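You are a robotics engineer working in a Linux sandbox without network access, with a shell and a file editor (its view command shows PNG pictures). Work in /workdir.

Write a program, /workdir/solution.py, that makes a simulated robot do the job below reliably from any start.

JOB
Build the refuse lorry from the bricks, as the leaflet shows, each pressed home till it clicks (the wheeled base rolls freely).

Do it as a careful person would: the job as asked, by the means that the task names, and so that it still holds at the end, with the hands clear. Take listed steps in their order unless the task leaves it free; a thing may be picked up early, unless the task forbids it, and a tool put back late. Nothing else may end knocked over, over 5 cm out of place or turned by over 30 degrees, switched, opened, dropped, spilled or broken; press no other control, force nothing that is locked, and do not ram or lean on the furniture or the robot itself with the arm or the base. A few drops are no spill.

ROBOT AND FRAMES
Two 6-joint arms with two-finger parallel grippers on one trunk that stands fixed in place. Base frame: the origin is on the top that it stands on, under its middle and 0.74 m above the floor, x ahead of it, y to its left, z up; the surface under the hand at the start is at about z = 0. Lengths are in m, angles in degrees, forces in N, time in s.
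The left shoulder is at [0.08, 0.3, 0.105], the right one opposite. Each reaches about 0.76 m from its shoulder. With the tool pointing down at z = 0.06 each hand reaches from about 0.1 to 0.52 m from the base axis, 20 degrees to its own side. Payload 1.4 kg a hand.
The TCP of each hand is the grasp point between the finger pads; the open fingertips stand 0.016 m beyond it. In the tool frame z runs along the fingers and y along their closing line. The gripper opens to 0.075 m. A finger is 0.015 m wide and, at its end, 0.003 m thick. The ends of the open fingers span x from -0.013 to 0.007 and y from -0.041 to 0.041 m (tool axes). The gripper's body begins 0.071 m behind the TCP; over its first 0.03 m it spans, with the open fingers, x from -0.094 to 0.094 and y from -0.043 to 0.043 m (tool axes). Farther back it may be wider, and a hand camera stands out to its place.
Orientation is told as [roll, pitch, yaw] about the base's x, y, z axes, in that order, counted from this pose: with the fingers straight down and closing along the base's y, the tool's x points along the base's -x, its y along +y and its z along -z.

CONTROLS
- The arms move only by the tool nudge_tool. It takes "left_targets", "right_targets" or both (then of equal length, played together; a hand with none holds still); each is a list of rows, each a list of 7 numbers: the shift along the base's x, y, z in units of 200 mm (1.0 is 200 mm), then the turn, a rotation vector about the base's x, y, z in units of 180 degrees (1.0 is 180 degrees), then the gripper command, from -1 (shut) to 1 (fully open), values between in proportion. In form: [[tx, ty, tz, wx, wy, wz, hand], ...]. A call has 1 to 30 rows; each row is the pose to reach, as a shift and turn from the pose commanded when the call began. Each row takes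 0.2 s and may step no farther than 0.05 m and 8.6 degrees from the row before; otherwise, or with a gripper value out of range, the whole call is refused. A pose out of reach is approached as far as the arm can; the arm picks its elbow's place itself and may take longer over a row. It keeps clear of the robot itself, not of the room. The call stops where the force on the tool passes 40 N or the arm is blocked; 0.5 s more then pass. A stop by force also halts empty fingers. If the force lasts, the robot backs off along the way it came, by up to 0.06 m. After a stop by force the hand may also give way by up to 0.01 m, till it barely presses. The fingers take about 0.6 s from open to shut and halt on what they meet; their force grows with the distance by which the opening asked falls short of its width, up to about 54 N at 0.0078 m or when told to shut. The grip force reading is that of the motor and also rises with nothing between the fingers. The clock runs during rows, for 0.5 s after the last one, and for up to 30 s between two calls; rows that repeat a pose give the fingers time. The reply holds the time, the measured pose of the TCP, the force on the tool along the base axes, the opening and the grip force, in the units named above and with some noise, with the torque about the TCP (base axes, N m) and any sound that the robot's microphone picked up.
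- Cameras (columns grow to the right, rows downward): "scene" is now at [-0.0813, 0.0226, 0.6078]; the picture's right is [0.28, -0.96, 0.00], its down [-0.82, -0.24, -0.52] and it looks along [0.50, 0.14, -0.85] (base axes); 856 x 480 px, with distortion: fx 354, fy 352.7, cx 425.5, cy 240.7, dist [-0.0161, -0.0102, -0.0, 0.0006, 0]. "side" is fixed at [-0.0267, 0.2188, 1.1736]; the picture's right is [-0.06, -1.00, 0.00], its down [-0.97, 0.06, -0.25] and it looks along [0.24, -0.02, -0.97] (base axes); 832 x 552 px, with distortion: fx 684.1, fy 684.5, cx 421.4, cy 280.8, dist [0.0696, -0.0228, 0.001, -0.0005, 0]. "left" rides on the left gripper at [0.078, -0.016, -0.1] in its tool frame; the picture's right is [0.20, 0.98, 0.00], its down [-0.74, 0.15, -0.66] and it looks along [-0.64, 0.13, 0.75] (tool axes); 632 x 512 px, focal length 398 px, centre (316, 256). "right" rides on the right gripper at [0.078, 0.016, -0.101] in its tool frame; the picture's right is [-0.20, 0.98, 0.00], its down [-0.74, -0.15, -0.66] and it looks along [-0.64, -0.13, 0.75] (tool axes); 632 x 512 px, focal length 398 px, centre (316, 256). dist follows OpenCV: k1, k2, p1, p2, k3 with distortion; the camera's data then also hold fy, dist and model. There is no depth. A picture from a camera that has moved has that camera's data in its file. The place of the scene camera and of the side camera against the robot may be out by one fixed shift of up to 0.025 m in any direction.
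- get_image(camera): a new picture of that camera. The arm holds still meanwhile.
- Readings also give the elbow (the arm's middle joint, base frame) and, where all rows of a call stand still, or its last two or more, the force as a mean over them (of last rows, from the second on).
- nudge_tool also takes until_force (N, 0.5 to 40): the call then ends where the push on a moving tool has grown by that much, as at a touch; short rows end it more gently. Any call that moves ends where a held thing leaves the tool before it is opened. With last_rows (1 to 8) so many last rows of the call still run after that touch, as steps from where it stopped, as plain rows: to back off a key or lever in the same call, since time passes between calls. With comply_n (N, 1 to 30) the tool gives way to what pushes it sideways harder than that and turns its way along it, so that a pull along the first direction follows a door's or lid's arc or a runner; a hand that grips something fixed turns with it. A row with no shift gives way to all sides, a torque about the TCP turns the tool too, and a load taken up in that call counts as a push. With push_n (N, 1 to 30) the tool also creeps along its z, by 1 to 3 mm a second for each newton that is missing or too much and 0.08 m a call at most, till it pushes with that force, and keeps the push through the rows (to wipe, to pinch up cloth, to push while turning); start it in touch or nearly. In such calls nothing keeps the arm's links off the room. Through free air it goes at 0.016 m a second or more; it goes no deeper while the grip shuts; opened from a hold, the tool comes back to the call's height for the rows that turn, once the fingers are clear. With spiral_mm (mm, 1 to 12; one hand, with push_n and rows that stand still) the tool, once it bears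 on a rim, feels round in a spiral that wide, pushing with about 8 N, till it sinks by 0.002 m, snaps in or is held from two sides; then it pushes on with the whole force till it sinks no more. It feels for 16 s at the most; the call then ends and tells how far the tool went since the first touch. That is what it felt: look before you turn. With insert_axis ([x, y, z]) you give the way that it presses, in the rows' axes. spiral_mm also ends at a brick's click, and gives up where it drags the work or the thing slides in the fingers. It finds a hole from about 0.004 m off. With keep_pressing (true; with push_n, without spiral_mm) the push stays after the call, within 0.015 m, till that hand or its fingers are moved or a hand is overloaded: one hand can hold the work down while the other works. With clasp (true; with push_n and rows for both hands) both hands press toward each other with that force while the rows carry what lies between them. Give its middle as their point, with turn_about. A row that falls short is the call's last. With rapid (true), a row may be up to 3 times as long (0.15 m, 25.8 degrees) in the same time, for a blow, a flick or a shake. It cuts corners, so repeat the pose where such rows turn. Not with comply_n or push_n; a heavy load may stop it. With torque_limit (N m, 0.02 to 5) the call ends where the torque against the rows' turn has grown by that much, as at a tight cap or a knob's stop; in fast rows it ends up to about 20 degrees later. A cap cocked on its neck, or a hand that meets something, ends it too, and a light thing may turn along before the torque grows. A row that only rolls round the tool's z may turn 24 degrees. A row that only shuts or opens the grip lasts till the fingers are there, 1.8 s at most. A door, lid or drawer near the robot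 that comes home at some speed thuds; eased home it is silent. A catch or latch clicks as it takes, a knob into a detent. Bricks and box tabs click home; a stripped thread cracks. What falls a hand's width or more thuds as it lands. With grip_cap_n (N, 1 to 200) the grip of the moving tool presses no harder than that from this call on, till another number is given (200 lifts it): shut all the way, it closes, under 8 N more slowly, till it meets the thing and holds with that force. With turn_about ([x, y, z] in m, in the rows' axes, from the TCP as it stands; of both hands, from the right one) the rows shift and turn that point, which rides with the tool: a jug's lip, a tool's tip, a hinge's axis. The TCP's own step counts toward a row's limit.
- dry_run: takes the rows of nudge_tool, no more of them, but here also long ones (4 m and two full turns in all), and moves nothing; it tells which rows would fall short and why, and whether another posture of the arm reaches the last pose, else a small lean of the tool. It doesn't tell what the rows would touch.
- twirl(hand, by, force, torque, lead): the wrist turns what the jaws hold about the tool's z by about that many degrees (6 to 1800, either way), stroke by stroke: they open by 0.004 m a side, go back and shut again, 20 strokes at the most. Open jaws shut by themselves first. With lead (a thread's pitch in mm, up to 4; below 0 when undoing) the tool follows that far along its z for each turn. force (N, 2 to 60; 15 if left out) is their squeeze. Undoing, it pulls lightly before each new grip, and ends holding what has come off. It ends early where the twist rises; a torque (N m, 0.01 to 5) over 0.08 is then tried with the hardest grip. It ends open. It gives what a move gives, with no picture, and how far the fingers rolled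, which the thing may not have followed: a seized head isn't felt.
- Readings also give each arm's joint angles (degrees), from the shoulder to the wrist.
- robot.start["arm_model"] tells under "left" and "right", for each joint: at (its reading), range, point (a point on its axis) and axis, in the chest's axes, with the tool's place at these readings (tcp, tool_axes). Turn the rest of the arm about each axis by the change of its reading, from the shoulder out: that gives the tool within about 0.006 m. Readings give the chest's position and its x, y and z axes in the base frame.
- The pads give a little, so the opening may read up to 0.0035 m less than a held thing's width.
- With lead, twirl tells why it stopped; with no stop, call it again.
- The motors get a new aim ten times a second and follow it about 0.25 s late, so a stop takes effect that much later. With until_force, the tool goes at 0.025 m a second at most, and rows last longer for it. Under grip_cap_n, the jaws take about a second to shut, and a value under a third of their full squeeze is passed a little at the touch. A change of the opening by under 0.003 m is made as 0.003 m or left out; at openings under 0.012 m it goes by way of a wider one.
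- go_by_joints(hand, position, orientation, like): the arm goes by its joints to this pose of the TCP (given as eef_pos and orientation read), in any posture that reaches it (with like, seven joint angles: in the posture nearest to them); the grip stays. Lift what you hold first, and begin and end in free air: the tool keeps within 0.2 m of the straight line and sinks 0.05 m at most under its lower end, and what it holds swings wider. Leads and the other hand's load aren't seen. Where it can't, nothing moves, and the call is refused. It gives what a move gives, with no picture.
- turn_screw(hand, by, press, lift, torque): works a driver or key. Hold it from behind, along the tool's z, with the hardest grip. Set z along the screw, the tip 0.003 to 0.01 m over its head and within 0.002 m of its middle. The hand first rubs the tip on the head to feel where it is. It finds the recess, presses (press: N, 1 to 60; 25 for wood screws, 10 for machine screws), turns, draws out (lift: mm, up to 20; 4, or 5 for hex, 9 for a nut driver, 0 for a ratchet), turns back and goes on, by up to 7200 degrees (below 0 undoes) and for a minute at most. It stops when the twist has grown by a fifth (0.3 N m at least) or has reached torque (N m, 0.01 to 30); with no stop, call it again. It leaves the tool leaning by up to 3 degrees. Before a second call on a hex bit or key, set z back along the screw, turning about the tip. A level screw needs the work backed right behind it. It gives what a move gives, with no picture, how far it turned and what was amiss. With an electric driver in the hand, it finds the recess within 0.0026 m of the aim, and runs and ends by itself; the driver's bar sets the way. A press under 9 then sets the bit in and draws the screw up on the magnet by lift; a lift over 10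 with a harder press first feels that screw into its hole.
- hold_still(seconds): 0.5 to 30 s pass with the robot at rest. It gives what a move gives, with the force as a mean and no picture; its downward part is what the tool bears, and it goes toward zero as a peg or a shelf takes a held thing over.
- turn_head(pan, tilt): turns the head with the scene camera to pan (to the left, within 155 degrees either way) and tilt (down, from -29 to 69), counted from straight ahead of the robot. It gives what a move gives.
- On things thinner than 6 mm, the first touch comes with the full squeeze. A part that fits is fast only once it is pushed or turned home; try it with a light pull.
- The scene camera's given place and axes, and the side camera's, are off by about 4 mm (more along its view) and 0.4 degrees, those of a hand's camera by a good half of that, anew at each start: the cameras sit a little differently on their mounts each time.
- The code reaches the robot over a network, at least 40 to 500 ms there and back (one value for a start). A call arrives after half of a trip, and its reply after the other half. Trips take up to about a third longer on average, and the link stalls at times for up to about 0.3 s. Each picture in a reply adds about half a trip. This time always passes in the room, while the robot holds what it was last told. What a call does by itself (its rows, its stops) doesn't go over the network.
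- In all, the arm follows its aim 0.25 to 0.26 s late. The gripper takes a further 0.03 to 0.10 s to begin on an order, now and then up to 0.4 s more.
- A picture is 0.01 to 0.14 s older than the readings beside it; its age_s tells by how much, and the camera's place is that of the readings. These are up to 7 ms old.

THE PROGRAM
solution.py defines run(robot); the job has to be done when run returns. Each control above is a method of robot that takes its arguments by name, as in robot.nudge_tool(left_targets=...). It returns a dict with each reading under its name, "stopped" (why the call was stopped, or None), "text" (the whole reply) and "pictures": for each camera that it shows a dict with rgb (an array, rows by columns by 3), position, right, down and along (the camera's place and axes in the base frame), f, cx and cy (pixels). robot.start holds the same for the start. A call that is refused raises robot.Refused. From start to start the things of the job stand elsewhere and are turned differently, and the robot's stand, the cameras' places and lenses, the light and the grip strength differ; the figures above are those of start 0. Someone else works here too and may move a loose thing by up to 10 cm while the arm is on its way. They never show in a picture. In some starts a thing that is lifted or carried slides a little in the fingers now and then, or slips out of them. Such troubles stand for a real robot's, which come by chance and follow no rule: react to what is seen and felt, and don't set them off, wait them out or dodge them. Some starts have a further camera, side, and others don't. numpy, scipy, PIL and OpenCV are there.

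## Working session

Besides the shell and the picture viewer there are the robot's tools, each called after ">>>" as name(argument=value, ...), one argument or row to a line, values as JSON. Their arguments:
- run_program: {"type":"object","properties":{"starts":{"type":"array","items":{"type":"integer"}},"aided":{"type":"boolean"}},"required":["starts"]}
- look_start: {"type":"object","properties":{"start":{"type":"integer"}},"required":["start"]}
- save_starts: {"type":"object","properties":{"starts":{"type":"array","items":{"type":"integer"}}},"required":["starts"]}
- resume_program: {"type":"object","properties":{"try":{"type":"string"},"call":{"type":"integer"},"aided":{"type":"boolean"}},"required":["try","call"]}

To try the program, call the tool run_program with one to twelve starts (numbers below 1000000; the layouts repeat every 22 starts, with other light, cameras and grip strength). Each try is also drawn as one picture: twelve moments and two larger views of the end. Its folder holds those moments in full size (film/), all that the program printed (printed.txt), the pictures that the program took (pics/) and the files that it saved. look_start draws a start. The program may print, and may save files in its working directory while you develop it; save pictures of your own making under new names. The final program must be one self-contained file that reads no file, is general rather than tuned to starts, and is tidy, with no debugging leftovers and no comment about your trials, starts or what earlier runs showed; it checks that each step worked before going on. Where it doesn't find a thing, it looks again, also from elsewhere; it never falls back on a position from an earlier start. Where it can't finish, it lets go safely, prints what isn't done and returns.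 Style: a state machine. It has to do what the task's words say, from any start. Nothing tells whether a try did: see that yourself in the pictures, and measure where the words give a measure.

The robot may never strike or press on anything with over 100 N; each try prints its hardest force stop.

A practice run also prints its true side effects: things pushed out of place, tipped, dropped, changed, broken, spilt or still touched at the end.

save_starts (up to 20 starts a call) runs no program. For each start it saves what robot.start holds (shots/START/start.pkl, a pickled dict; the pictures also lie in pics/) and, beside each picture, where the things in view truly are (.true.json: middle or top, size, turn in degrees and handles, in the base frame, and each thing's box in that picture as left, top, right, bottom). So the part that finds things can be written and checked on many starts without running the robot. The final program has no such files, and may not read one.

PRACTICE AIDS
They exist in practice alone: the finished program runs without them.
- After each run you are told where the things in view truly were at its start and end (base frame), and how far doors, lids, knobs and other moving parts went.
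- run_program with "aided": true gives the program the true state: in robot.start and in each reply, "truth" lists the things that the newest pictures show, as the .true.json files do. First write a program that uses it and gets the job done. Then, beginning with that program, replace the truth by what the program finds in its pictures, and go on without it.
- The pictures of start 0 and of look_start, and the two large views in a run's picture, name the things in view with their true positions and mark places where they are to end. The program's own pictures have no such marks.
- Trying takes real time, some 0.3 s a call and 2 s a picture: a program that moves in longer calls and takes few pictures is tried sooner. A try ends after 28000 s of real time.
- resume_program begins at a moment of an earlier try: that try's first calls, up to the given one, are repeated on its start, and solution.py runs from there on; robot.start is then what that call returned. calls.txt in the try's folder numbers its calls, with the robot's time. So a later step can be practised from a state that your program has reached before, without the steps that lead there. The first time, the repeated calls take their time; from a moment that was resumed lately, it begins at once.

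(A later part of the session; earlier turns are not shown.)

>>> run_program(
  starts=[402,413,414,415,416,417,418,419,420,421,422,423],
)

```text
start 402: the program ran to its end; ended at 1486 s after 881 calls; force stops 0; side effects: none; picture: runs/064_start402/film.png
truly, at the start (base frame, m): dark grey wheeled base middle [0.322, 0.168, 0.018], turned 0.0 degrees; green two-by-four brick middle [0.341, 0.502, 0.012], turned -50.0 degrees; green two-by-four brick middle [0.142, 0.224, 0.012], turned 33.0 degrees; black two-by-four building plate middle [0.322, -0.238, 0.005], turned -22.0 degrees; black two-by-four building plate middle [0.25, -0.005, 0.005], turned -66.0 degrees; orange two-by-four brick middle [0.144, -0.114, 0.012], turned 29.0 degrees; white two-by-four building plate middle [0.117, 0.432, 0.005], turned 102.0 degrees; white two-by-four building plate middle [0.156, 0.588, 0.005], turned 139.0 degrees; green two-by-four brick middle [0.251, 0.702, 0.012], turned 62.0 degrees; green two-by-four brick middle [0.297, 0.59, 0.012], turned -77.0 degrees; green two-by-four sloped brick middle [0.185, 0.103, 0.012], turned -131.0 degrees; green two-by-four brick middle [0.235, -0.246, 0.012], turned 47.0 degrees; orange one-by-four brick middle [0.228, 0.492, 0.012], turned -34.0 degrees; orange one-by-four brick middle [0.33, 0.304, 0.012], turned -162.0 degrees; white one-by-four window frame middle [0.231, 0.404, 0.021], turned -90.0 degrees; grey two-by-four building tile middle [0.354, 0.416, 0.003], turned -124.0 degrees
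truly, at the end (base frame, m): dark grey wheeled base middle [0.363, 0.205, 0.018], turned 72.0 degrees; green two-by-four brick middle [0.348, 0.21, 0.044], turned -108.0 degrees; green two-by-four brick middle [0.378, 0.2, 0.069], turned 72.0 degrees; black two-by-four building plate middle [0.348, 0.16, 0.037], turned -18.0 degrees; black two-by-four building plate middle [0.378, 0.251, 0.037], turned 162.0 degrees; orange two-by-four brick middle [0.348, 0.16, 0.05], turned -18.0 degrees; white two-by-four building plate middle [0.358, 0.19, 0.057], turned -18.0 degrees; white two-by-four building plate middle [0.368, 0.221, 0.057], turned 162.0 degrees; green two-by-four brick middle [0.348, 0.21, 0.069], turned 72.0 degrees; green two-by-four brick middle [0.378, 0.2, 0.044], turned -108.0 degrees; green two-by-four sloped brick middle [0.368, 0.221, 0.089], turned 72.0 degrees; green two-by-four brick middle [0.358, 0.19, 0.089], turned -18.0 degrees; orange one-by-four brick middle [0.35, 0.168, 0.069], turned 162.0 degrees; orange one-by-four brick middle [0.35, 0.168, 0.089], turned -18.0 degrees; white one-by-four window frame middle [0.345, 0.152, 0.079], turned 162.0 degrees; grey two-by-four building tile middle [0.358, 0.19, 0.099], turned 162.0 degrees
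[76] bring: the left arm fell short: stopped in row 6 (left hand): the held
[77] The green 2x4 brick has fallen.
[193] bring: the black plate sits badly in the fingers
[364] reach: the left arm has no free way
[845] grip: the yellow round brick does not show in the hand
[846] The yellow round brick has fallen.
placed 20 clicks 20 calls 881 cpu 57

start 413: the program ran to its end; ended at 1424 s after 894 calls; force stops 1, the hardest at 40 N; side effects: none; picture: runs/064_start413/film.png
truly, at the start (base frame, m): dark grey wheeled base middle [0.375, 0.217, 0.018], turned 91.0 degrees; green two-by-four brick middle [0.475, 0.246, 0.012], turned 130.0 degrees; green two-by-four brick middle [0.487, 0.169, 0.012], turned 166.0 degrees; black two-by-four building plate middle [0.253, 0.034, 0.005], turned 136.0 degrees; black two-by-four building plate middle [0.201, -0.038, 0.005], turned 2.0 degrees; orange two-by-four brick middle [0.219, 0.153, 0.012], turned -76.0 degrees; white two-by-four building plate middle [0.605, 0.595, 0.005], turned -63.0 degrees; white two-by-four building plate middle [0.336, 0.448, 0.005], turned 18.0 degrees; green two-by-four brick middle [0.527, 0.488, 0.012], turned -97.0 degrees; green two-by-four brick middle [0.178, 0.322, 0.012], turned 178.0 degrees; green two-by-four sloped brick middle [0.093, 0.154, 0.012], turned -91.0 degrees; green two-by-four brick middle [0.282, -0.18, 0.012], turned -42.0 degrees; orange one-by-four brick middle [0.243, 0.28, 0.012], turned -79.0 degrees; orange one-by-four brick middle [0.148, 0.538, 0.012], turned 9.0 degrees; white one-by-four window frame middle [0.274, 0.679, 0.021], turned -173.0 degrees; grey two-by-four building tile middle [0.382, 0.35, 0.003], turned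 71.0 degrees
truly, at the end (base frame, m): dark grey wheeled base middle [0.357, 0.271, 0.018], turned 84.0 degrees; green two-by-four brick middle [0.341, 0.272, 0.044], turned 84.0 degrees; black two-by-four building plate middle [0.362, 0.318, 0.037], turned -6.0 degrees; black two-by-four building plate middle [0.352, 0.223, 0.037], turned -6.0 degrees; orange two-by-four brick middle [0.352, 0.223, 0.05], turned 174.0 degrees; white two-by-four building plate middle [0.358, 0.287, 0.057], turned -6.0 degrees; white two-by-four building plate middle [0.355, 0.255, 0.057], turned 174.0 degrees; green two-by-four brick middle [0.373, 0.269, 0.069], turned -96.0 degrees; green two-by-four brick middle [0.341, 0.272, 0.069], turned -96.0 degrees; green two-by-four sloped brick middle [0.358, 0.287, 0.089], turned 84.0 degrees; green two-by-four brick middle [0.355, 0.255, 0.089], turned -6.0 degrees; orange one-by-four brick middle [0.353, 0.231, 0.089], turned -6.0 degrees; orange one-by-four brick middle [0.353, 0.231, 0.069], turned 174.0 degrees; white one-by-four window frame middle [0.351, 0.215, 0.079], turned -6.0 degrees; grey two-by-four building tile middle [0.355, 0.255, 0.099], turned 174.0 degrees; orange two-by-four building plate middle [0.352, 0.223, 0.101], turned 174.0 degrees
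[233] descend: the orange 2x4 brick is not where it was
[433] reach: the left arm has no free way
[439] reach: the left arm has no free way
placed 20 clicks 20 calls 894 cpu 60

start 414: the program ran to its end; ended at 2138 s after 1165 calls; force stops 1, the hardest at 40 N; side effects: none; picture: runs/064_start414/film.png
truly, at the start (base frame, m): dark grey wheeled base middle [0.258, 0.106, 0.018], turned 115.0 degrees; green two-by-four brick middle [0.353, 0.358, 0.012], turned 131.0 degrees; green two-by-four brick middle [-0.022, -0.115, 0.012], turned 139.0 degrees; black two-by-four building plate middle [0.183, -0.287, 0.005], turned -24.0 degrees; black two-by-four building plate middle [0.268, -0.167, 0.005], turned 85.0 degrees; orange two-by-four brick middle [0.351, -0.027, 0.012], turned 41.0 degrees; white two-by-four building plate middle [0.365, 0.266, 0.005], turned -180.0 degrees; white two-by-four building plate middle [0.196, 0.316, 0.005], turned -155.0 degrees; green two-by-four brick middle [0.472, 0.498, 0.012], turned 48.0 degrees; green two-by-four brick middle [0.122, 0.057, 0.012], turned -173.0 degrees; green two-by-four sloped brick middle [0.105, -0.137, 0.012], turned 128.0 degrees; green two-by-four brick middle [0.461, -0.24, 0.012], turned 34.0 degrees; orange one-by-four brick middle [0.266, 0.481, 0.012], turned -43.0 degrees; orange one-by-four brick middle [0.375, 0.13, 0.012], turned 68.0 degrees; white one-by-four window frame middle [0.432, 0.368, 0.021], turned 99.0 degrees; grey two-by-four building tile middle [0.505, 0.385, 0.003], turned -106.0 degrees
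truly, at the end (base frame, m): dark grey wheeled base middle [0.304, 0.134, 0.018], turned 54.0 degrees; green two-by-four brick middle [0.291, 0.144, 0.044], turned 54.0 degrees; green two-by-four brick middle [0.295, 0.121, 0.089], turned 144.0 degrees; black two-by-four building plate middle [0.276, 0.096, 0.037], turned -36.0 degrees; black two-by-four building plate middle [0.332, 0.173, 0.037], turned -36.0 degrees; orange two-by-four brick middle [0.276, 0.096, 0.05], turned 144.0 degrees; white two-by-four building plate middle [0.295, 0.121, 0.057], turned -36.0 degrees; white two-by-four building plate middle [0.314, 0.147, 0.057], turned -36.0 degrees; green two-by-four brick middle [0.317, 0.125, 0.044], turned -126.0 degrees; green two-by-four brick middle [0.291, 0.144, 0.069], turned 54.0 degrees; green two-by-four sloped brick middle [0.314, 0.147, 0.089], turned 54.0 degrees; green two-by-four brick middle [0.317, 0.125, 0.069], turned -126.0 degrees; orange one-by-four brick middle [0.28, 0.102, 0.089], turned 144.0 degrees; orange one-by-four brick middle [0.28, 0.102, 0.069], turned -36.0 degrees; white one-by-four window frame middle [0.271, 0.089, 0.079], turned 144.0 degrees; grey two-by-four building tile middle [0.295, 0.121, 0.099], turned 144.0 degrees
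[539] grip: the green 2x4 brick does not show in the hand
[914] put_down: the left arm fell short: stopped in row 7 (left hand): the h
[915] The yellow round brick has fallen.
[924] reach: the yellow round brick is not where it was
[939] reach: the yellow round brick is not where it was
[1124] put_down: the left arm fell short: stopped in row 3 (left hand): the h
[1125] The yellow round brick has fallen.
placed 20 clicks 20 calls 1165 cpu 134

start 415: the program ran to its end; ended at 1756 s after 1055 calls; force stops 1, the hardest at 40 N; side effects: none; picture: runs/064_start415/film.png
truly, at the start (base frame, m): dark grey wheeled base middle [0.32, -0.024, 0.018], turned 33.0 degrees; green two-by-four brick middle [0.289, 0.303, 0.012], turned -103.0 degrees; green two-by-four brick middle [0.178, -0.036, 0.012], turned 139.0 degrees; black two-by-four building plate middle [0.231, -0.302, 0.005], turned -87.0 degrees; black two-by-four building plate middle [0.433, -0.273, 0.005], turned 92.0 degrees; orange two-by-four brick middle [0.115, -0.477, 0.012], turned -121.0 degrees; white two-by-four building plate middle [0.189, 0.05, 0.005], turned -179.0 degrees; white two-by-four building plate middle [0.216, 0.184, 0.005], turned 88.0 degrees; green two-by-four brick middle [0.168, 0.258, 0.012], turned 10.0 degrees; green two-by-four brick middle [0.404, 0.153, 0.012], turned -172.0 degrees; green two-by-four sloped brick middle [0.146, -0.263, 0.012], turned 161.0 degrees; green two-by-four brick middle [0.302, -0.507, 0.012], turned 38.0 degrees; orange one-by-four brick middle [0.536, 0.258, 0.012], turned 17.0 degrees; orange one-by-four brick middle [0.434, 0.079, 0.012], turned -166.0 degrees; white one-by-four window frame middle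 [0.394, 0.284, 0.021], turned -69.0 degrees; grey two-by-four building tile middle [0.073, 0.113, 0.003], turned 62.0 degrees
truly, at the end (base frame, m): dark grey wheeled base middle [0.332, -0.137, 0.018], turned -59.0 degrees; green two-by-four brick middle [0.34, -0.15, 0.089], turned 31.0 degrees; green two-by-four brick middle [0.318, -0.145, 0.044], turned 121.0 degrees; black two-by-four building plate middle [0.356, -0.178, 0.037], turned 31.0 degrees; black two-by-four building plate middle [0.307, -0.095, 0.037], turned 31.0 degrees; orange two-by-four brick middle [0.356, -0.178, 0.05], turned -149.0 degrees; white two-by-four building plate middle [0.34, -0.15, 0.057], turned 31.0 degrees; white two-by-four building plate middle [0.324, -0.123, 0.057], turned 31.0 degrees; green two-by-four brick middle [0.346, -0.128, 0.069], turned 121.0 degrees; green two-by-four brick middle [0.318, -0.145, 0.069], turned 121.0 degrees; green two-by-four sloped brick middle [0.324, -0.123, 0.089], turned 121.0 degrees; green two-by-four brick middle [0.345, -0.128, 0.044], turned 121.0 degrees; orange one-by-four brick middle [0.352, -0.171, 0.089], turned 31.0 degrees; orange one-by-four brick middle [0.352, -0.171, 0.069], turned 31.0 degrees; white one-by-four window frame middle [0.36, -0.184, 0.079], turned 31.0 degrees; grey two-by-four building tile middle [0.34, -0.15, 0.099], turned -149.0 degrees
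[339] descend: the white plate is not where it was
[492] reach: the right arm has no free way
[497] reach: the right arm fell short: out of reach
[738] reach: the left arm has no free way
[818] bring: the orange plate sits badly in the fingers
[959] bring: the yellow tile sits badly in the fingers
placed 20 clicks 20 calls 1055 cpu 70

start 416: the program ran to its end; ended at 1462 s after 961 calls; force stops 0; side effects: none; picture: runs/064_start416/film.png
truly, at the start (base frame, m): dark grey wheeled base middle [0.397, 0.307, 0.018], turned 150.0 degrees; green two-by-four brick middle [0.259, 0.398, 0.012], turned 81.0 degrees; green two-by-four brick middle [0.439, 0.169, 0.012], turned 121.0 degrees; black two-by-four building plate middle [0.333, 0.115, 0.005], turned -74.0 degrees; black two-by-four building plate middle [0.108, 0.0, 0.005], turned 127.0 degrees; orange two-by-four brick middle [0.387, -0.253, 0.012], turned -103.0 degrees; white two-by-four building plate middle [0.212, 0.564, 0.005], turned -48.0 degrees; white two-by-four building plate middle [0.487, 0.437, 0.005], turned -85.0 degrees; green two-by-four brick middle [0.482, 0.691, 0.012], turned -89.0 degrees; green two-by-four brick middle [0.162, 0.447, 0.012], turned 0.0 degrees; green two-by-four sloped brick middle [0.447, 0.059, 0.012], turned -172.0 degrees; green two-by-four brick middle [0.332, -0.003, 0.012], turned 148.0 degrees; orange one-by-four brick middle [0.15, 0.655, 0.012], turned 89.0 degrees; orange one-by-four brick middle [0.491, 0.556, 0.012], turned -72.0 degrees; white one-by-four window frame middle [0.352, 0.531, 0.021], turned -64.0 degrees; grey two-by-four building tile middle [0.171, 0.282, 0.003], turned 168.0 degrees
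truly, at the end (base frame, m): dark grey wheeled base middle [0.377, 0.298, 0.018], turned 102.0 degrees; green two-by-four brick middle [0.392, 0.301, 0.069], turned -78.0 degrees; green two-by-four brick middle [0.361, 0.295, 0.044], turned 102.0 degrees; black two-by-four building plate middle [0.367, 0.345, 0.037], turned 12.0 degrees; black two-by-four building plate middle [0.387, 0.251, 0.037], turned -168.0 degrees; orange two-by-four brick middle [0.387, 0.251, 0.05], turned 12.0 degrees; white two-by-four building plate middle [0.38, 0.282, 0.057], turned -168.0 degrees; white two-by-four building plate middle [0.373, 0.314, 0.057], turned -168.0 degrees; green two-by-four brick middle [0.38, 0.282, 0.089], turned -168.0 degrees; green two-by-four brick middle [0.392, 0.301, 0.044], turned -78.0 degrees; green two-by-four sloped brick middle [0.373, 0.314, 0.089], turned 102.0 degrees; green two-by-four brick middle [0.361, 0.295, 0.069], turned -78.0 degrees; orange one-by-four brick middle [0.385, 0.259, 0.069], turned -168.0 degrees; orange one-by-four brick middle [0.385, 0.259, 0.089], turned -168.0 degrees; white one-by-four window frame middle [0.388, 0.243, 0.079], turned -168.0 degrees; grey two-by-four building tile middle [0.38, 0.282, 0.099], turned -168.0 degrees
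[485] descend: the fingers did not get down beside the green 2x4 brick
[494] descend: the fingers did not get down beside the green 2x4 brick
[665] reach: the left arm has no free way
[834] reach: the blue 2x2 brick is not where it was
placed 20 clicks 20 calls 961 cpu 64

start 417: the program ran to its end; ended at 1495 s after 903 calls; force stops 0; side effects: none; picture: runs/064_start417/film.png
truly, at the start (base frame, m): dark grey wheeled base middle [0.412, 0.217, 0.018], turned -106.0 degrees; green two-by-four brick middle [0.46, 0.343, 0.012], turned -69.0 degrees; green two-by-four brick middle [0.224, -0.185, 0.012], turned -103.0 degrees; black two-by-four building plate middle [0.514, 0.187, 0.005], turned -85.0 degrees; black two-by-four building plate middle [0.21, 0.125, 0.005], turned 136.0 degrees; orange two-by-four brick middle [0.481, -0.001, 0.012], turned 98.0 degrees; white two-by-four building plate middle [0.627, 0.633, 0.005], turned 164.0 degrees; white two-by-four building plate middle [0.299, 0.34, 0.005], turned -44.0 degrees; green two-by-four brick middle [0.402, 0.712, 0.012], turned 18.0 degrees; green two-by-four brick middle [0.501, 0.526, 0.012], turned 51.0 degrees; green two-by-four sloped brick middle [0.381, -0.155, 0.012], turned 171.0 degrees; green two-by-four brick middle [0.378, 0.037, 0.012], turned 60.0 degrees; orange one-by-four brick middle [0.427, 0.464, 0.012], turned -71.0 degrees; orange one-by-four brick middle [0.275, 0.213, 0.012], turned 63.0 degrees; white one-by-four window frame middle [0.323, 0.729, 0.021], turned 121.0 degrees; grey two-by-four building tile middle [0.276, 0.425, 0.003], turned -35.0 degrees
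truly, at the end (base frame, m): dark grey wheeled base middle [0.414, 0.219, 0.018], turned -107.0 degrees; green two-by-four brick middle [0.399, 0.224, 0.044], turned -107.0 degrees; green two-by-four brick middle [0.429, 0.215, 0.069], turned 73.0 degrees; black two-by-four building plate middle [0.428, 0.265, 0.037], turned -17.0 degrees; black two-by-four building plate middle [0.4, 0.173, 0.037], turned 163.0 degrees; orange two-by-four brick middle [0.4, 0.173, 0.05], turned 163.0 degrees; white two-by-four building plate middle [0.419, 0.235, 0.057], turned -17.0 degrees; white two-by-four building plate middle [0.409, 0.204, 0.057], turned 163.0 degrees; green two-by-four brick middle [0.409, 0.204, 0.089], turned 163.0 degrees; green two-by-four brick middle [0.399, 0.224, 0.069], turned -107.0 degrees; green two-by-four sloped brick middle [0.419, 0.235, 0.089], turned 73.0 degrees; green two-by-four brick middle [0.429, 0.215, 0.044], turned 73.0 degrees; orange one-by-four brick middle [0.402, 0.181, 0.069], turned 163.0 degrees; orange one-by-four brick middle [0.402, 0.181, 0.089], turned 163.0 degrees; white one-by-four window frame middle [0.398, 0.166, 0.079], turned 163.0 degrees; grey two-by-four building tile middle [0.409, 0.204, 0.099], turned 163.0 degrees
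placed 20 clicks 20 calls 903 cpu 54

start 418: the program ran to its end; ended at 1516 s after 972 calls; force stops 0; side effects: none; picture: runs/064_start418/film.png
truly, at the start (base frame, m): dark grey wheeled base middle [0.351, 0.19, 0.018], turned 114.0 degrees; green two-by-four brick middle [0.255, 0.603, 0.012], turned -91.0 degrees; green two-by-four brick middle [0.35, 0.018, 0.012], turned -77.0 degrees; black two-by-four building plate middle [0.113, -0.093, 0.005], turned 135.0 degrees; black two-by-four building plate middle [0.42, -0.242, 0.005], turned 108.0 degrees; orange two-by-four brick middle [0.206, 0.135, 0.012], turned 98.0 degrees; white two-by-four building plate middle [0.195, 0.364, 0.005], turned -78.0 degrees; white two-by-four building plate middle [0.387, 0.694, 0.005], turned 111.0 degrees; green two-by-four brick middle [0.462, 0.745, 0.012], turned 119.0 degrees; green two-by-four brick middle [0.476, 0.385, 0.012], turned 104.0 degrees; green two-by-four sloped brick middle [0.48, 0.112, 0.012], turned -131.0 degrees; green two-by-four brick middle [0.07, 0.169, 0.012], turned 23.0 degrees; orange one-by-four brick middle [0.496, 0.55, 0.012], turned 103.0 degrees; orange one-by-four brick middle [0.127, 0.642, 0.012], turned -109.0 degrees; white one-by-four window frame middle [0.322, 0.515, 0.021], turned -163.0 degrees; grey two-by-four building tile middle [0.493, 0.196, 0.003], turned 122.0 degrees
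truly, at the end (base frame, m): dark grey wheeled base middle [0.352, 0.227, 0.018], turned 73.0 degrees; green two-by-four brick middle [0.368, 0.223, 0.044], turned -107.0 degrees; green two-by-four brick middle [0.337, 0.232, 0.044], turned -107.0 degrees; black two-by-four building plate middle [0.366, 0.273, 0.037], turned -17.0 degrees; black two-by-four building plate middle [0.338, 0.181, 0.037], turned 163.0 degrees; orange two-by-four brick middle [0.338, 0.181, 0.05], turned 163.0 degrees; white two-by-four building plate middle [0.348, 0.212, 0.057], turned -17.0 degrees; white two-by-four building plate middle [0.357, 0.243, 0.057], turned -17.0 degrees; green two-by-four brick middle [0.368, 0.223, 0.069], turned 73.0 degrees; green two-by-four brick middle [0.337, 0.232, 0.069], turned -107.0 degrees; green two-by-four sloped brick middle [0.357, 0.243, 0.089], turned 73.0 degrees; green two-by-four brick middle [0.348, 0.212, 0.089], turned 163.0 degrees; orange one-by-four brick middle [0.341, 0.189, 0.089], turned -17.0 degrees; orange one-by-four brick middle [0.341, 0.189, 0.069], turned -17.0 degrees; white one-by-four window frame middle [0.336, 0.174, 0.079], turned -17.0 degrees; grey two-by-four building tile middle [0.348, 0.212, 0.099], turned -17.0 degrees
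[152] descend: the way to the black plate is no longer free
[164] put_down: there is no room for the black plate
[451] reach: the left arm has no free way
[457] reach: the left arm has no free way
[763] descend: the fingers did not get down beside the orange plate
[776] put_down: there is no room for the orange plate
placed 20 clicks 20 calls 972 cpu 63

start 419: the program ran to its end; ended at 1500 s after 915 calls; force stops 0; side effects: none; picture: runs/064_start419/film.png
truly, at the start (base frame, m): dark grey wheeled base middle [0.312, 0.204, 0.018], turned -79.0 degrees; green two-by-four brick middle [0.472, 0.394, 0.012], turned 81.0 degrees; green two-by-four brick middle [0.368, -0.266, 0.012], turned -136.0 degrees; black two-by-four building plate middle [0.497, -0.07, 0.005], turned 36.0 degrees; black two-by-four building plate middle [0.334, -0.006, 0.005], turned 175.0 degrees; orange two-by-four brick middle [0.439, 0.04, 0.012], turned -11.0 degrees; white two-by-four building plate middle [0.66, 0.659, 0.005], turned 67.0 degrees; white two-by-four building plate middle [0.321, 0.693, 0.005], turned 170.0 degrees; green two-by-four brick middle [0.416, 0.67, 0.012], turned 62.0 degrees; green two-by-four brick middle [0.189, 0.637, 0.012], turned -4.0 degrees; green two-by-four sloped brick middle [0.223, -0.148, 0.012], turned 93.0 degrees; green two-by-four brick middle [0.131, -0.052, 0.012], turned -127.0 degrees; orange one-by-four brick middle [0.184, 0.358, 0.012], turned -43.0 degrees; orange one-by-four brick middle [0.58, 0.57, 0.012], turned -118.0 degrees; white one-by-four window frame middle [0.409, 0.34, 0.021], turned -120.0 degrees; grey two-by-four building tile middle [0.28, 0.382, 0.003], turned 155.0 degrees
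truly, at the end (base frame, m): dark grey wheeled base middle [0.344, 0.231, 0.018], turned -108.0 degrees; green two-by-four brick middle [0.36, 0.226, 0.044], turned -109.0 degrees; green two-by-four brick middle [0.339, 0.216, 0.089], turned -18.0 degrees; black two-by-four building plate middle [0.329, 0.186, 0.037], turned -19.0 degrees; black two-by-four building plate middle [0.36, 0.277, 0.037], turned -18.0 degrees; orange two-by-four brick middle [0.329, 0.186, 0.05], turned 162.0 degrees; white two-by-four building plate middle [0.35, 0.246, 0.057], turned -19.0 degrees; white two-by-four building plate middle [0.339, 0.216, 0.057], turned 161.0 degrees; green two-by-four brick middle [0.36, 0.226, 0.069], turned -109.0 degrees; green two-by-four brick middle [0.329, 0.236, 0.044], turned -109.0 degrees; green two-by-four sloped brick middle [0.35, 0.246, 0.089], turned 71.0 degrees; green two-by-four brick middle [0.329, 0.236, 0.069], turned -109.0 degrees; orange one-by-four brick middle [0.332, 0.194, 0.069], turned -18.0 degrees; orange one-by-four brick middle [0.332, 0.194, 0.089], turned -18.0 degrees; white one-by-four window frame middle [0.327, 0.178, 0.079], turned 162.0 degrees; grey two-by-four building tile middle [0.339, 0.216, 0.099], turned -18.0 degrees
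[548] reach: the left arm has no free way
placed 20 clicks 20 calls 915 cpu 59

start 420: the program ran to its end; ended at 1538 s after 857 calls; force stops 0; side effects: none; picture: runs/064_start420/film.png
truly, at the start (base frame, m): dark grey wheeled base middle [0.397, 0.287, 0.018], turned 26.0 degrees; green two-by-four brick middle [0.421, 0.443, 0.012], turned -129.0 degrees; green two-by-four brick middle [0.197, 0.075, 0.012], turned -141.0 degrees; black two-by-four building plate middle [0.313, -0.247, 0.005], turned -27.0 degrees; black two-by-four building plate middle [0.22, -0.031, 0.005], turned 110.0 degrees; orange two-by-four brick middle [0.448, 0.048, 0.012], turned -118.0 degrees; white two-by-four building plate middle [0.154, 0.594, 0.005], turned -69.0 degrees; white two-by-four building plate middle [0.288, 0.623, 0.005], turned 170.0 degrees; green two-by-four brick middle [0.427, 0.581, 0.012], turned 167.0 degrees; green two-by-four brick middle [0.129, 0.674, 0.012], turned 168.0 degrees; green two-by-four sloped brick middle [0.389, 0.163, 0.012], turned 105.0 degrees; green two-by-four brick middle [0.057, -0.093, 0.012], turned -72.0 degrees; orange one-by-four brick middle [0.298, 0.471, 0.012], turned -141.0 degrees; orange one-by-four brick middle [0.601, 0.555, 0.012], turned -51.0 degrees; white one-by-four window frame middle [0.422, 0.753, 0.021], turned -137.0 degrees; grey two-by-four building tile middle [0.449, 0.661, 0.003], turned -81.0 degrees
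truly, at the end (base frame, m): dark grey wheeled base middle [0.377, 0.306, 0.018], turned 90.0 degrees; green two-by-four brick middle [0.361, 0.306, 0.044], turned 90.0 degrees; green two-by-four brick middle [0.393, 0.306, 0.044], turned -90.0 degrees; black two-by-four building plate middle [0.376, 0.258, 0.037], turned 0.0 degrees; black two-by-four building plate middle [0.377, 0.354, 0.037], turned 0.0 degrees; orange two-by-four brick middle [0.376, 0.258, 0.05], turned 0.0 degrees; white two-by-four building plate middle [0.377, 0.322, 0.057], turned 0.0 degrees; white two-by-four building plate middle [0.377, 0.29, 0.057], turned 0.0 degrees; green two-by-four brick middle [0.393, 0.306, 0.069], turned 90.0 degrees; green two-by-four brick middle [0.361, 0.306, 0.069], turned 90.0 degrees; green two-by-four sloped brick middle [0.377, 0.322, 0.089], turned 90.0 degrees; green two-by-four brick middle [0.377, 0.29, 0.089], turned 180.0 degrees; orange one-by-four brick middle [0.376, 0.266, 0.069], turned 0.0 degrees; orange one-by-four brick middle [0.376, 0.266, 0.089], turned 180.0 degrees; white one-by-four window frame middle [0.376, 0.25, 0.079], turned 0.0 degrees; grey two-by-four building tile middle [0.377, 0.29, 0.099], turned 180.0 degrees
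[434] reach: the right arm has no free way
[529] bring: the left arm fell short: stopped in row 4 (left hand): the held
[530] The orange 1x4 brick has fallen.
[747] bring: the left arm fell short: stopped in row 22 (left hand): the hel
[748] The blue 2x2 brick has fallen.
placed 20 clicks 20 calls 857 cpu 58

start 421: the program ran to its end; ended at 1407 s after 899 calls; force stops 0; side effects: none; picture: runs/064_start421/film.png
truly, at the start (base frame, m): dark grey wheeled base middle [0.338, 0.219, 0.018], turned 156.0 degrees; green two-by-four brick middle [0.278, 0.4, 0.012], turned 142.0 degrees; green two-by-four brick middle [0.321, -0.02, 0.012], turned -172.0 degrees; black two-by-four building plate middle [0.161, -0.142, 0.005], turned -177.0 degrees; black two-by-four building plate middle [0.398, 0.056, 0.005], turned 168.0 degrees; orange two-by-four brick middle [0.25, -0.117, 0.012], turned 105.0 degrees; white two-by-four building plate middle [0.254, 0.542, 0.005], turned -111.0 degrees; white two-by-four building plate middle [0.141, 0.41, 0.005], turned 4.0 degrees; green two-by-four brick middle [0.175, 0.667, 0.012], turned 179.0 degrees; green two-by-four brick middle [0.162, 0.245, 0.012], turned -62.0 degrees; green two-by-four sloped brick middle [0.181, 0.129, 0.012], turned -19.0 degrees; green two-by-four brick middle [0.1, 0.143, 0.012], turned 104.0 degrees; orange one-by-four brick middle [0.346, 0.492, 0.012], turned 178.0 degrees; orange one-by-four brick middle [0.152, 0.489, 0.012], turned -10.0 degrees; white one-by-four window frame middle [0.537, 0.47, 0.021], turned -94.0 degrees; grey two-by-four building tile middle [0.475, 0.597, 0.003], turned 45.0 degrees
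truly, at the end (base frame, m): dark grey wheeled base middle [0.337, 0.194, 0.018], turned 73.0 degrees; green two-by-four brick middle [0.352, 0.189, 0.044], turned 73.0 degrees; green two-by-four brick middle [0.321, 0.199, 0.069], turned -107.0 degrees; black two-by-four building plate middle [0.322, 0.148, 0.037], turned 163.0 degrees; black two-by-four building plate middle [0.351, 0.24, 0.037], turned -17.0 degrees; orange two-by-four brick middle [0.322, 0.148, 0.05], turned 163.0 degrees; white two-by-four building plate middle [0.332, 0.179, 0.057], turned -17.0 degrees; white two-by-four building plate middle [0.341, 0.209, 0.057], turned -17.0 degrees; green two-by-four brick middle [0.332, 0.179, 0.089], turned -17.0 degrees; green two-by-four brick middle [0.321, 0.199, 0.044], turned -107.0 degrees; green two-by-four sloped brick middle [0.341, 0.209, 0.089], turned 73.0 degrees; green two-by-four brick middle [0.352, 0.189, 0.069], turned -107.0 degrees; orange one-by-four brick middle [0.325, 0.156, 0.069], turned -17.0 degrees; orange one-by-four brick middle [0.325, 0.156, 0.089], turned 163.0 degrees; white one-by-four window frame middle [0.32, 0.141, 0.079], turned 163.0 degrees; grey two-by-four building tile middle [0.332, 0.179, 0.099], turned 163.0 degrees
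[161] reach: the black plate is not where it was
[243] reach: the left arm has no free way
[294] descend: the left arm fell short: out of reach
[350] reach: the left arm has no free way
[417] descend: the left arm fell short: out of reach
placed 20 clicks 20 calls 899 cpu 55

start 422: the program ran to its end; ended at 1476 s after 884 calls; force stops 1, the hardest at 40 N; side effects: none; picture: runs/064_start422/film.png
truly, at the start (base frame, m): dark grey wheeled base middle [0.406, 0.267, 0.018], turned -41.0 degrees; green two-by-four brick middle [0.312, 0.398, 0.012], turned -14.0 degrees; green two-by-four brick middle [0.083, 0.035, 0.012], turned -75.0 degrees; black two-by-four building plate middle [0.389, -0.093, 0.005], turned 9.0 degrees; black two-by-four building plate middle [0.324, -0.205, 0.005], turned 116.0 degrees; orange two-by-four brick middle [0.429, 0.142, 0.012], turned 149.0 degrees; white two-by-four building plate middle [0.314, 0.619, 0.005], turned 136.0 degrees; white two-by-four building plate middle [0.228, 0.471, 0.005], turned 151.0 degrees; green two-by-four brick middle [0.593, 0.564, 0.012], turned -44.0 degrees; green two-by-four brick middle [0.455, 0.417, 0.012], turned 80.0 degrees; green two-by-four sloped brick middle [0.233, 0.278, 0.012], turned 112.0 degrees; green two-by-four brick middle [0.307, -0.016, 0.012], turned -139.0 degrees; orange one-by-four brick middle [0.317, 0.499, 0.012], turned -17.0 degrees; orange one-by-four brick middle [0.231, 0.738, 0.012], turned 112.0 degrees; white one-by-four window frame middle [0.388, 0.577, 0.021], turned 87.0 degrees; grey two-by-four building tile middle [0.317, 0.127, 0.003], turned 11.0 degrees
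truly, at the end (base frame, m): dark grey wheeled base middle [0.164, 0.601, 0.018], turned -18.0 degrees; green two-by-four brick middle [0.159, 0.586, 0.044], turned 161.0 degrees; green two-by-four brick middle [0.179, 0.596, 0.089], turned 72.0 degrees; black two-by-four building plate middle [0.118, 0.617, 0.037], turned -108.0 degrees; black two-by-four building plate middle [0.209, 0.586, 0.037], turned -108.0 degrees; orange two-by-four brick middle [0.209, 0.586, 0.05], turned -108.0 degrees; white two-by-four building plate middle [0.148, 0.606, 0.057], turned 72.0 degrees; white two-by-four building plate middle [0.179, 0.596, 0.057], turned -108.0 degrees; green two-by-four brick middle [0.169, 0.617, 0.069], turned -18.0 degrees; green two-by-four brick middle [0.169, 0.617, 0.044], turned 161.0 degrees; green two-by-four sloped brick middle [0.149, 0.607, 0.089], turned 162.0 degrees; green two-by-four brick middle [0.159, 0.586, 0.069], turned -18.0 degrees; orange one-by-four brick middle [0.202, 0.589, 0.069], turned -109.0 degrees; orange one-by-four brick middle [0.202, 0.589, 0.089], turned 71.0 degrees; white one-by-four window frame middle [0.217, 0.584, 0.079], turned 72.0 degrees; grey two-by-four building tile middle [0.179, 0.596, 0.099], turned 72.0 degrees
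[85] reach: the green 2x4 brick is not where it was
[690] reach: the left arm has no free way
placed 20 clicks 20 calls 884 cpu 62

start 423: the program ran to its end; ended at 1310 s after 857 calls; force stops 0; side effects: none; picture: runs/064_start423/film.png
truly, at the start (base frame, m): dark grey wheeled base middle [0.412, 0.237, 0.018], turned 128.0 degrees; green two-by-four brick middle [0.375, 0.608, 0.012], turned 144.0 degrees; green two-by-four brick middle [0.461, 0.086, 0.012], turned -149.0 degrees; black two-by-four building plate middle [0.366, 0.081, 0.005], turned -17.0 degrees; black two-by-four building plate middle [0.28, -0.095, 0.005], turned -63.0 degrees; orange two-by-four brick middle [0.459, -0.067, 0.012], turned 56.0 degrees; white two-by-four building plate middle [0.161, 0.427, 0.005], turned -174.0 degrees; white two-by-four building plate middle [0.489, 0.366, 0.005], turned 102.0 degrees; green two-by-four brick middle [0.474, 0.511, 0.012], turned 151.0 degrees; green two-by-four brick middle [0.245, 0.395, 0.012], turned 83.0 degrees; green two-by-four sloped brick middle [0.163, -0.073, 0.012], turned -64.0 degrees; green two-by-four brick middle [0.278, 0.265, 0.012], turned 76.0 degrees; orange one-by-four brick middle [0.09, 0.493, 0.012], turned 42.0 degrees; orange one-by-four brick middle [0.24, 0.184, 0.012], turned 153.0 degrees; white one-by-four window frame middle [0.515, 0.649, 0.021], turned 76.0 degrees; grey two-by-four building tile middle [0.394, 0.773, 0.003], turned -86.0 degrees
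truly, at the end (base frame, m): dark grey wheeled base middle [0.388, 0.242, 0.018], turned 78.0 degrees; green two-by-four brick middle [0.385, 0.227, 0.089], turned 168.0 degrees; green two-by-four brick middle [0.372, 0.246, 0.069], turned -102.0 degrees; black two-by-four building plate middle [0.398, 0.289, 0.037], turned 168.0 degrees; black two-by-four building plate middle [0.378, 0.195, 0.037], turned -12.0 degrees; orange two-by-four brick middle [0.378, 0.195, 0.05], turned -12.0 degrees; white two-by-four building plate middle [0.385, 0.227, 0.057], turned -12.0 degrees; white two-by-four building plate middle [0.391, 0.258, 0.057], turned -12.0 degrees; green two-by-four brick middle [0.404, 0.239, 0.069], turned 78.0 degrees; green two-by-four brick middle [0.404, 0.239, 0.044], turned 78.0 degrees; green two-by-four sloped brick middle [0.392, 0.258, 0.089], turned 78.0 degrees; green two-by-four brick middle [0.372, 0.246, 0.044], turned 78.0 degrees; orange one-by-four brick middle [0.38, 0.203, 0.089], turned 168.0 degrees; orange one-by-four brick middle [0.38, 0.203, 0.069], turned 168.0 degrees; white one-by-four window frame middle [0.377, 0.188, 0.079], turned 168.0 degrees; grey two-by-four building tile middle [0.385, 0.227, 0.099], turned -12.0 degrees
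placed 20 clicks 20 calls 857 cpu 53
```

```bash
cd /workdir; for s in 413 414 415 422; do echo "== $s"; grep -B3 -A3 '!!.*force' runs/064_start$s/notes.txt | cut -c1-170; done; echo; grep "wheeled base" runs/064_start422/notes.txt | cut -c1-150
```

```text
== 413
[527] > press 40
[529]   at [ 0.1 -0.1  3.3 -0.8 -0.3  0.1] (0.8, 0.43, 0.8, 0.73)
[530]    nudge_tool ['heard: click']
[530] !! nudge_tool ['t: 836.5', "left joints allow a turn about the tool's z of: [30.0, -210.0]", 'heard: click', 'stops so far: 1, the hardest at 40 N', 'stopped in row
[531] > release 40
[533] > decide 40
[533] > inspect 40
== 414
[517] > press 40
[519]   at [ 0.3  0.1  2.9 -1.  -0.2  0.2] (0.78, 0.66, 0.76, 0.87)
[520]    nudge_tool ['heard: click']
[520] !! nudge_tool ['t: 971.1', "left joints allow a turn about the tool's z of: [20.0, -220.0]", 'heard: click', 'stops so far: 1, the hardest at 40 N', 'stopped in row
[521] > release 40
[523] > decide 40
[523] > inspect 40
== 415
[986]   at [-1.1 -0.2  3.3 -1.8 -0.3  0. ] (0.8, 0.3, 0.91, 0.39)
[987]   lean 25 18 [-0.8 -0.6 23.8] [ 0.05 -1.2   1.4  -1.18  0.27 -0.03]
[987]   sank 4.3
[988] !! nudge_tool ['t: 1625.9', "right joints allow a turn about the tool's z of: [200.0, -40.0]", 'stops so far: 1, the hardest at 40 N', 'stopped in row 4 (right hand
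[990]   at [ 0.1 -0.1  0.2 -1.  -1.   0.4] (0.78, 0.21, 0.95, 0.5)
[990] > release 67
[992] > decide 67
== 422
[518] > press 41
[520]   at [ 0.3 -0.   3.5 -1.2 -0.6  0.1] (0.82, 0.42, 0.83, 0.73)
[521]    nudge_tool ['heard: click']
[521] !! nudge_tool ['t: 883.4', "left joints allow a turn about the tool's z of: [30.0, -210.0]", 'heard: click', 'stops so far: 1, the hardest at 40 N', 'stopped in row
[522] > release 41
[524] > decide 41
[524] > inspect 41

[69] > reach 18 left wheeled base [  0.41   0.27 -41.14]  tilt 0 w 0.064 to [  0.16   0.6  -18.  ]
```

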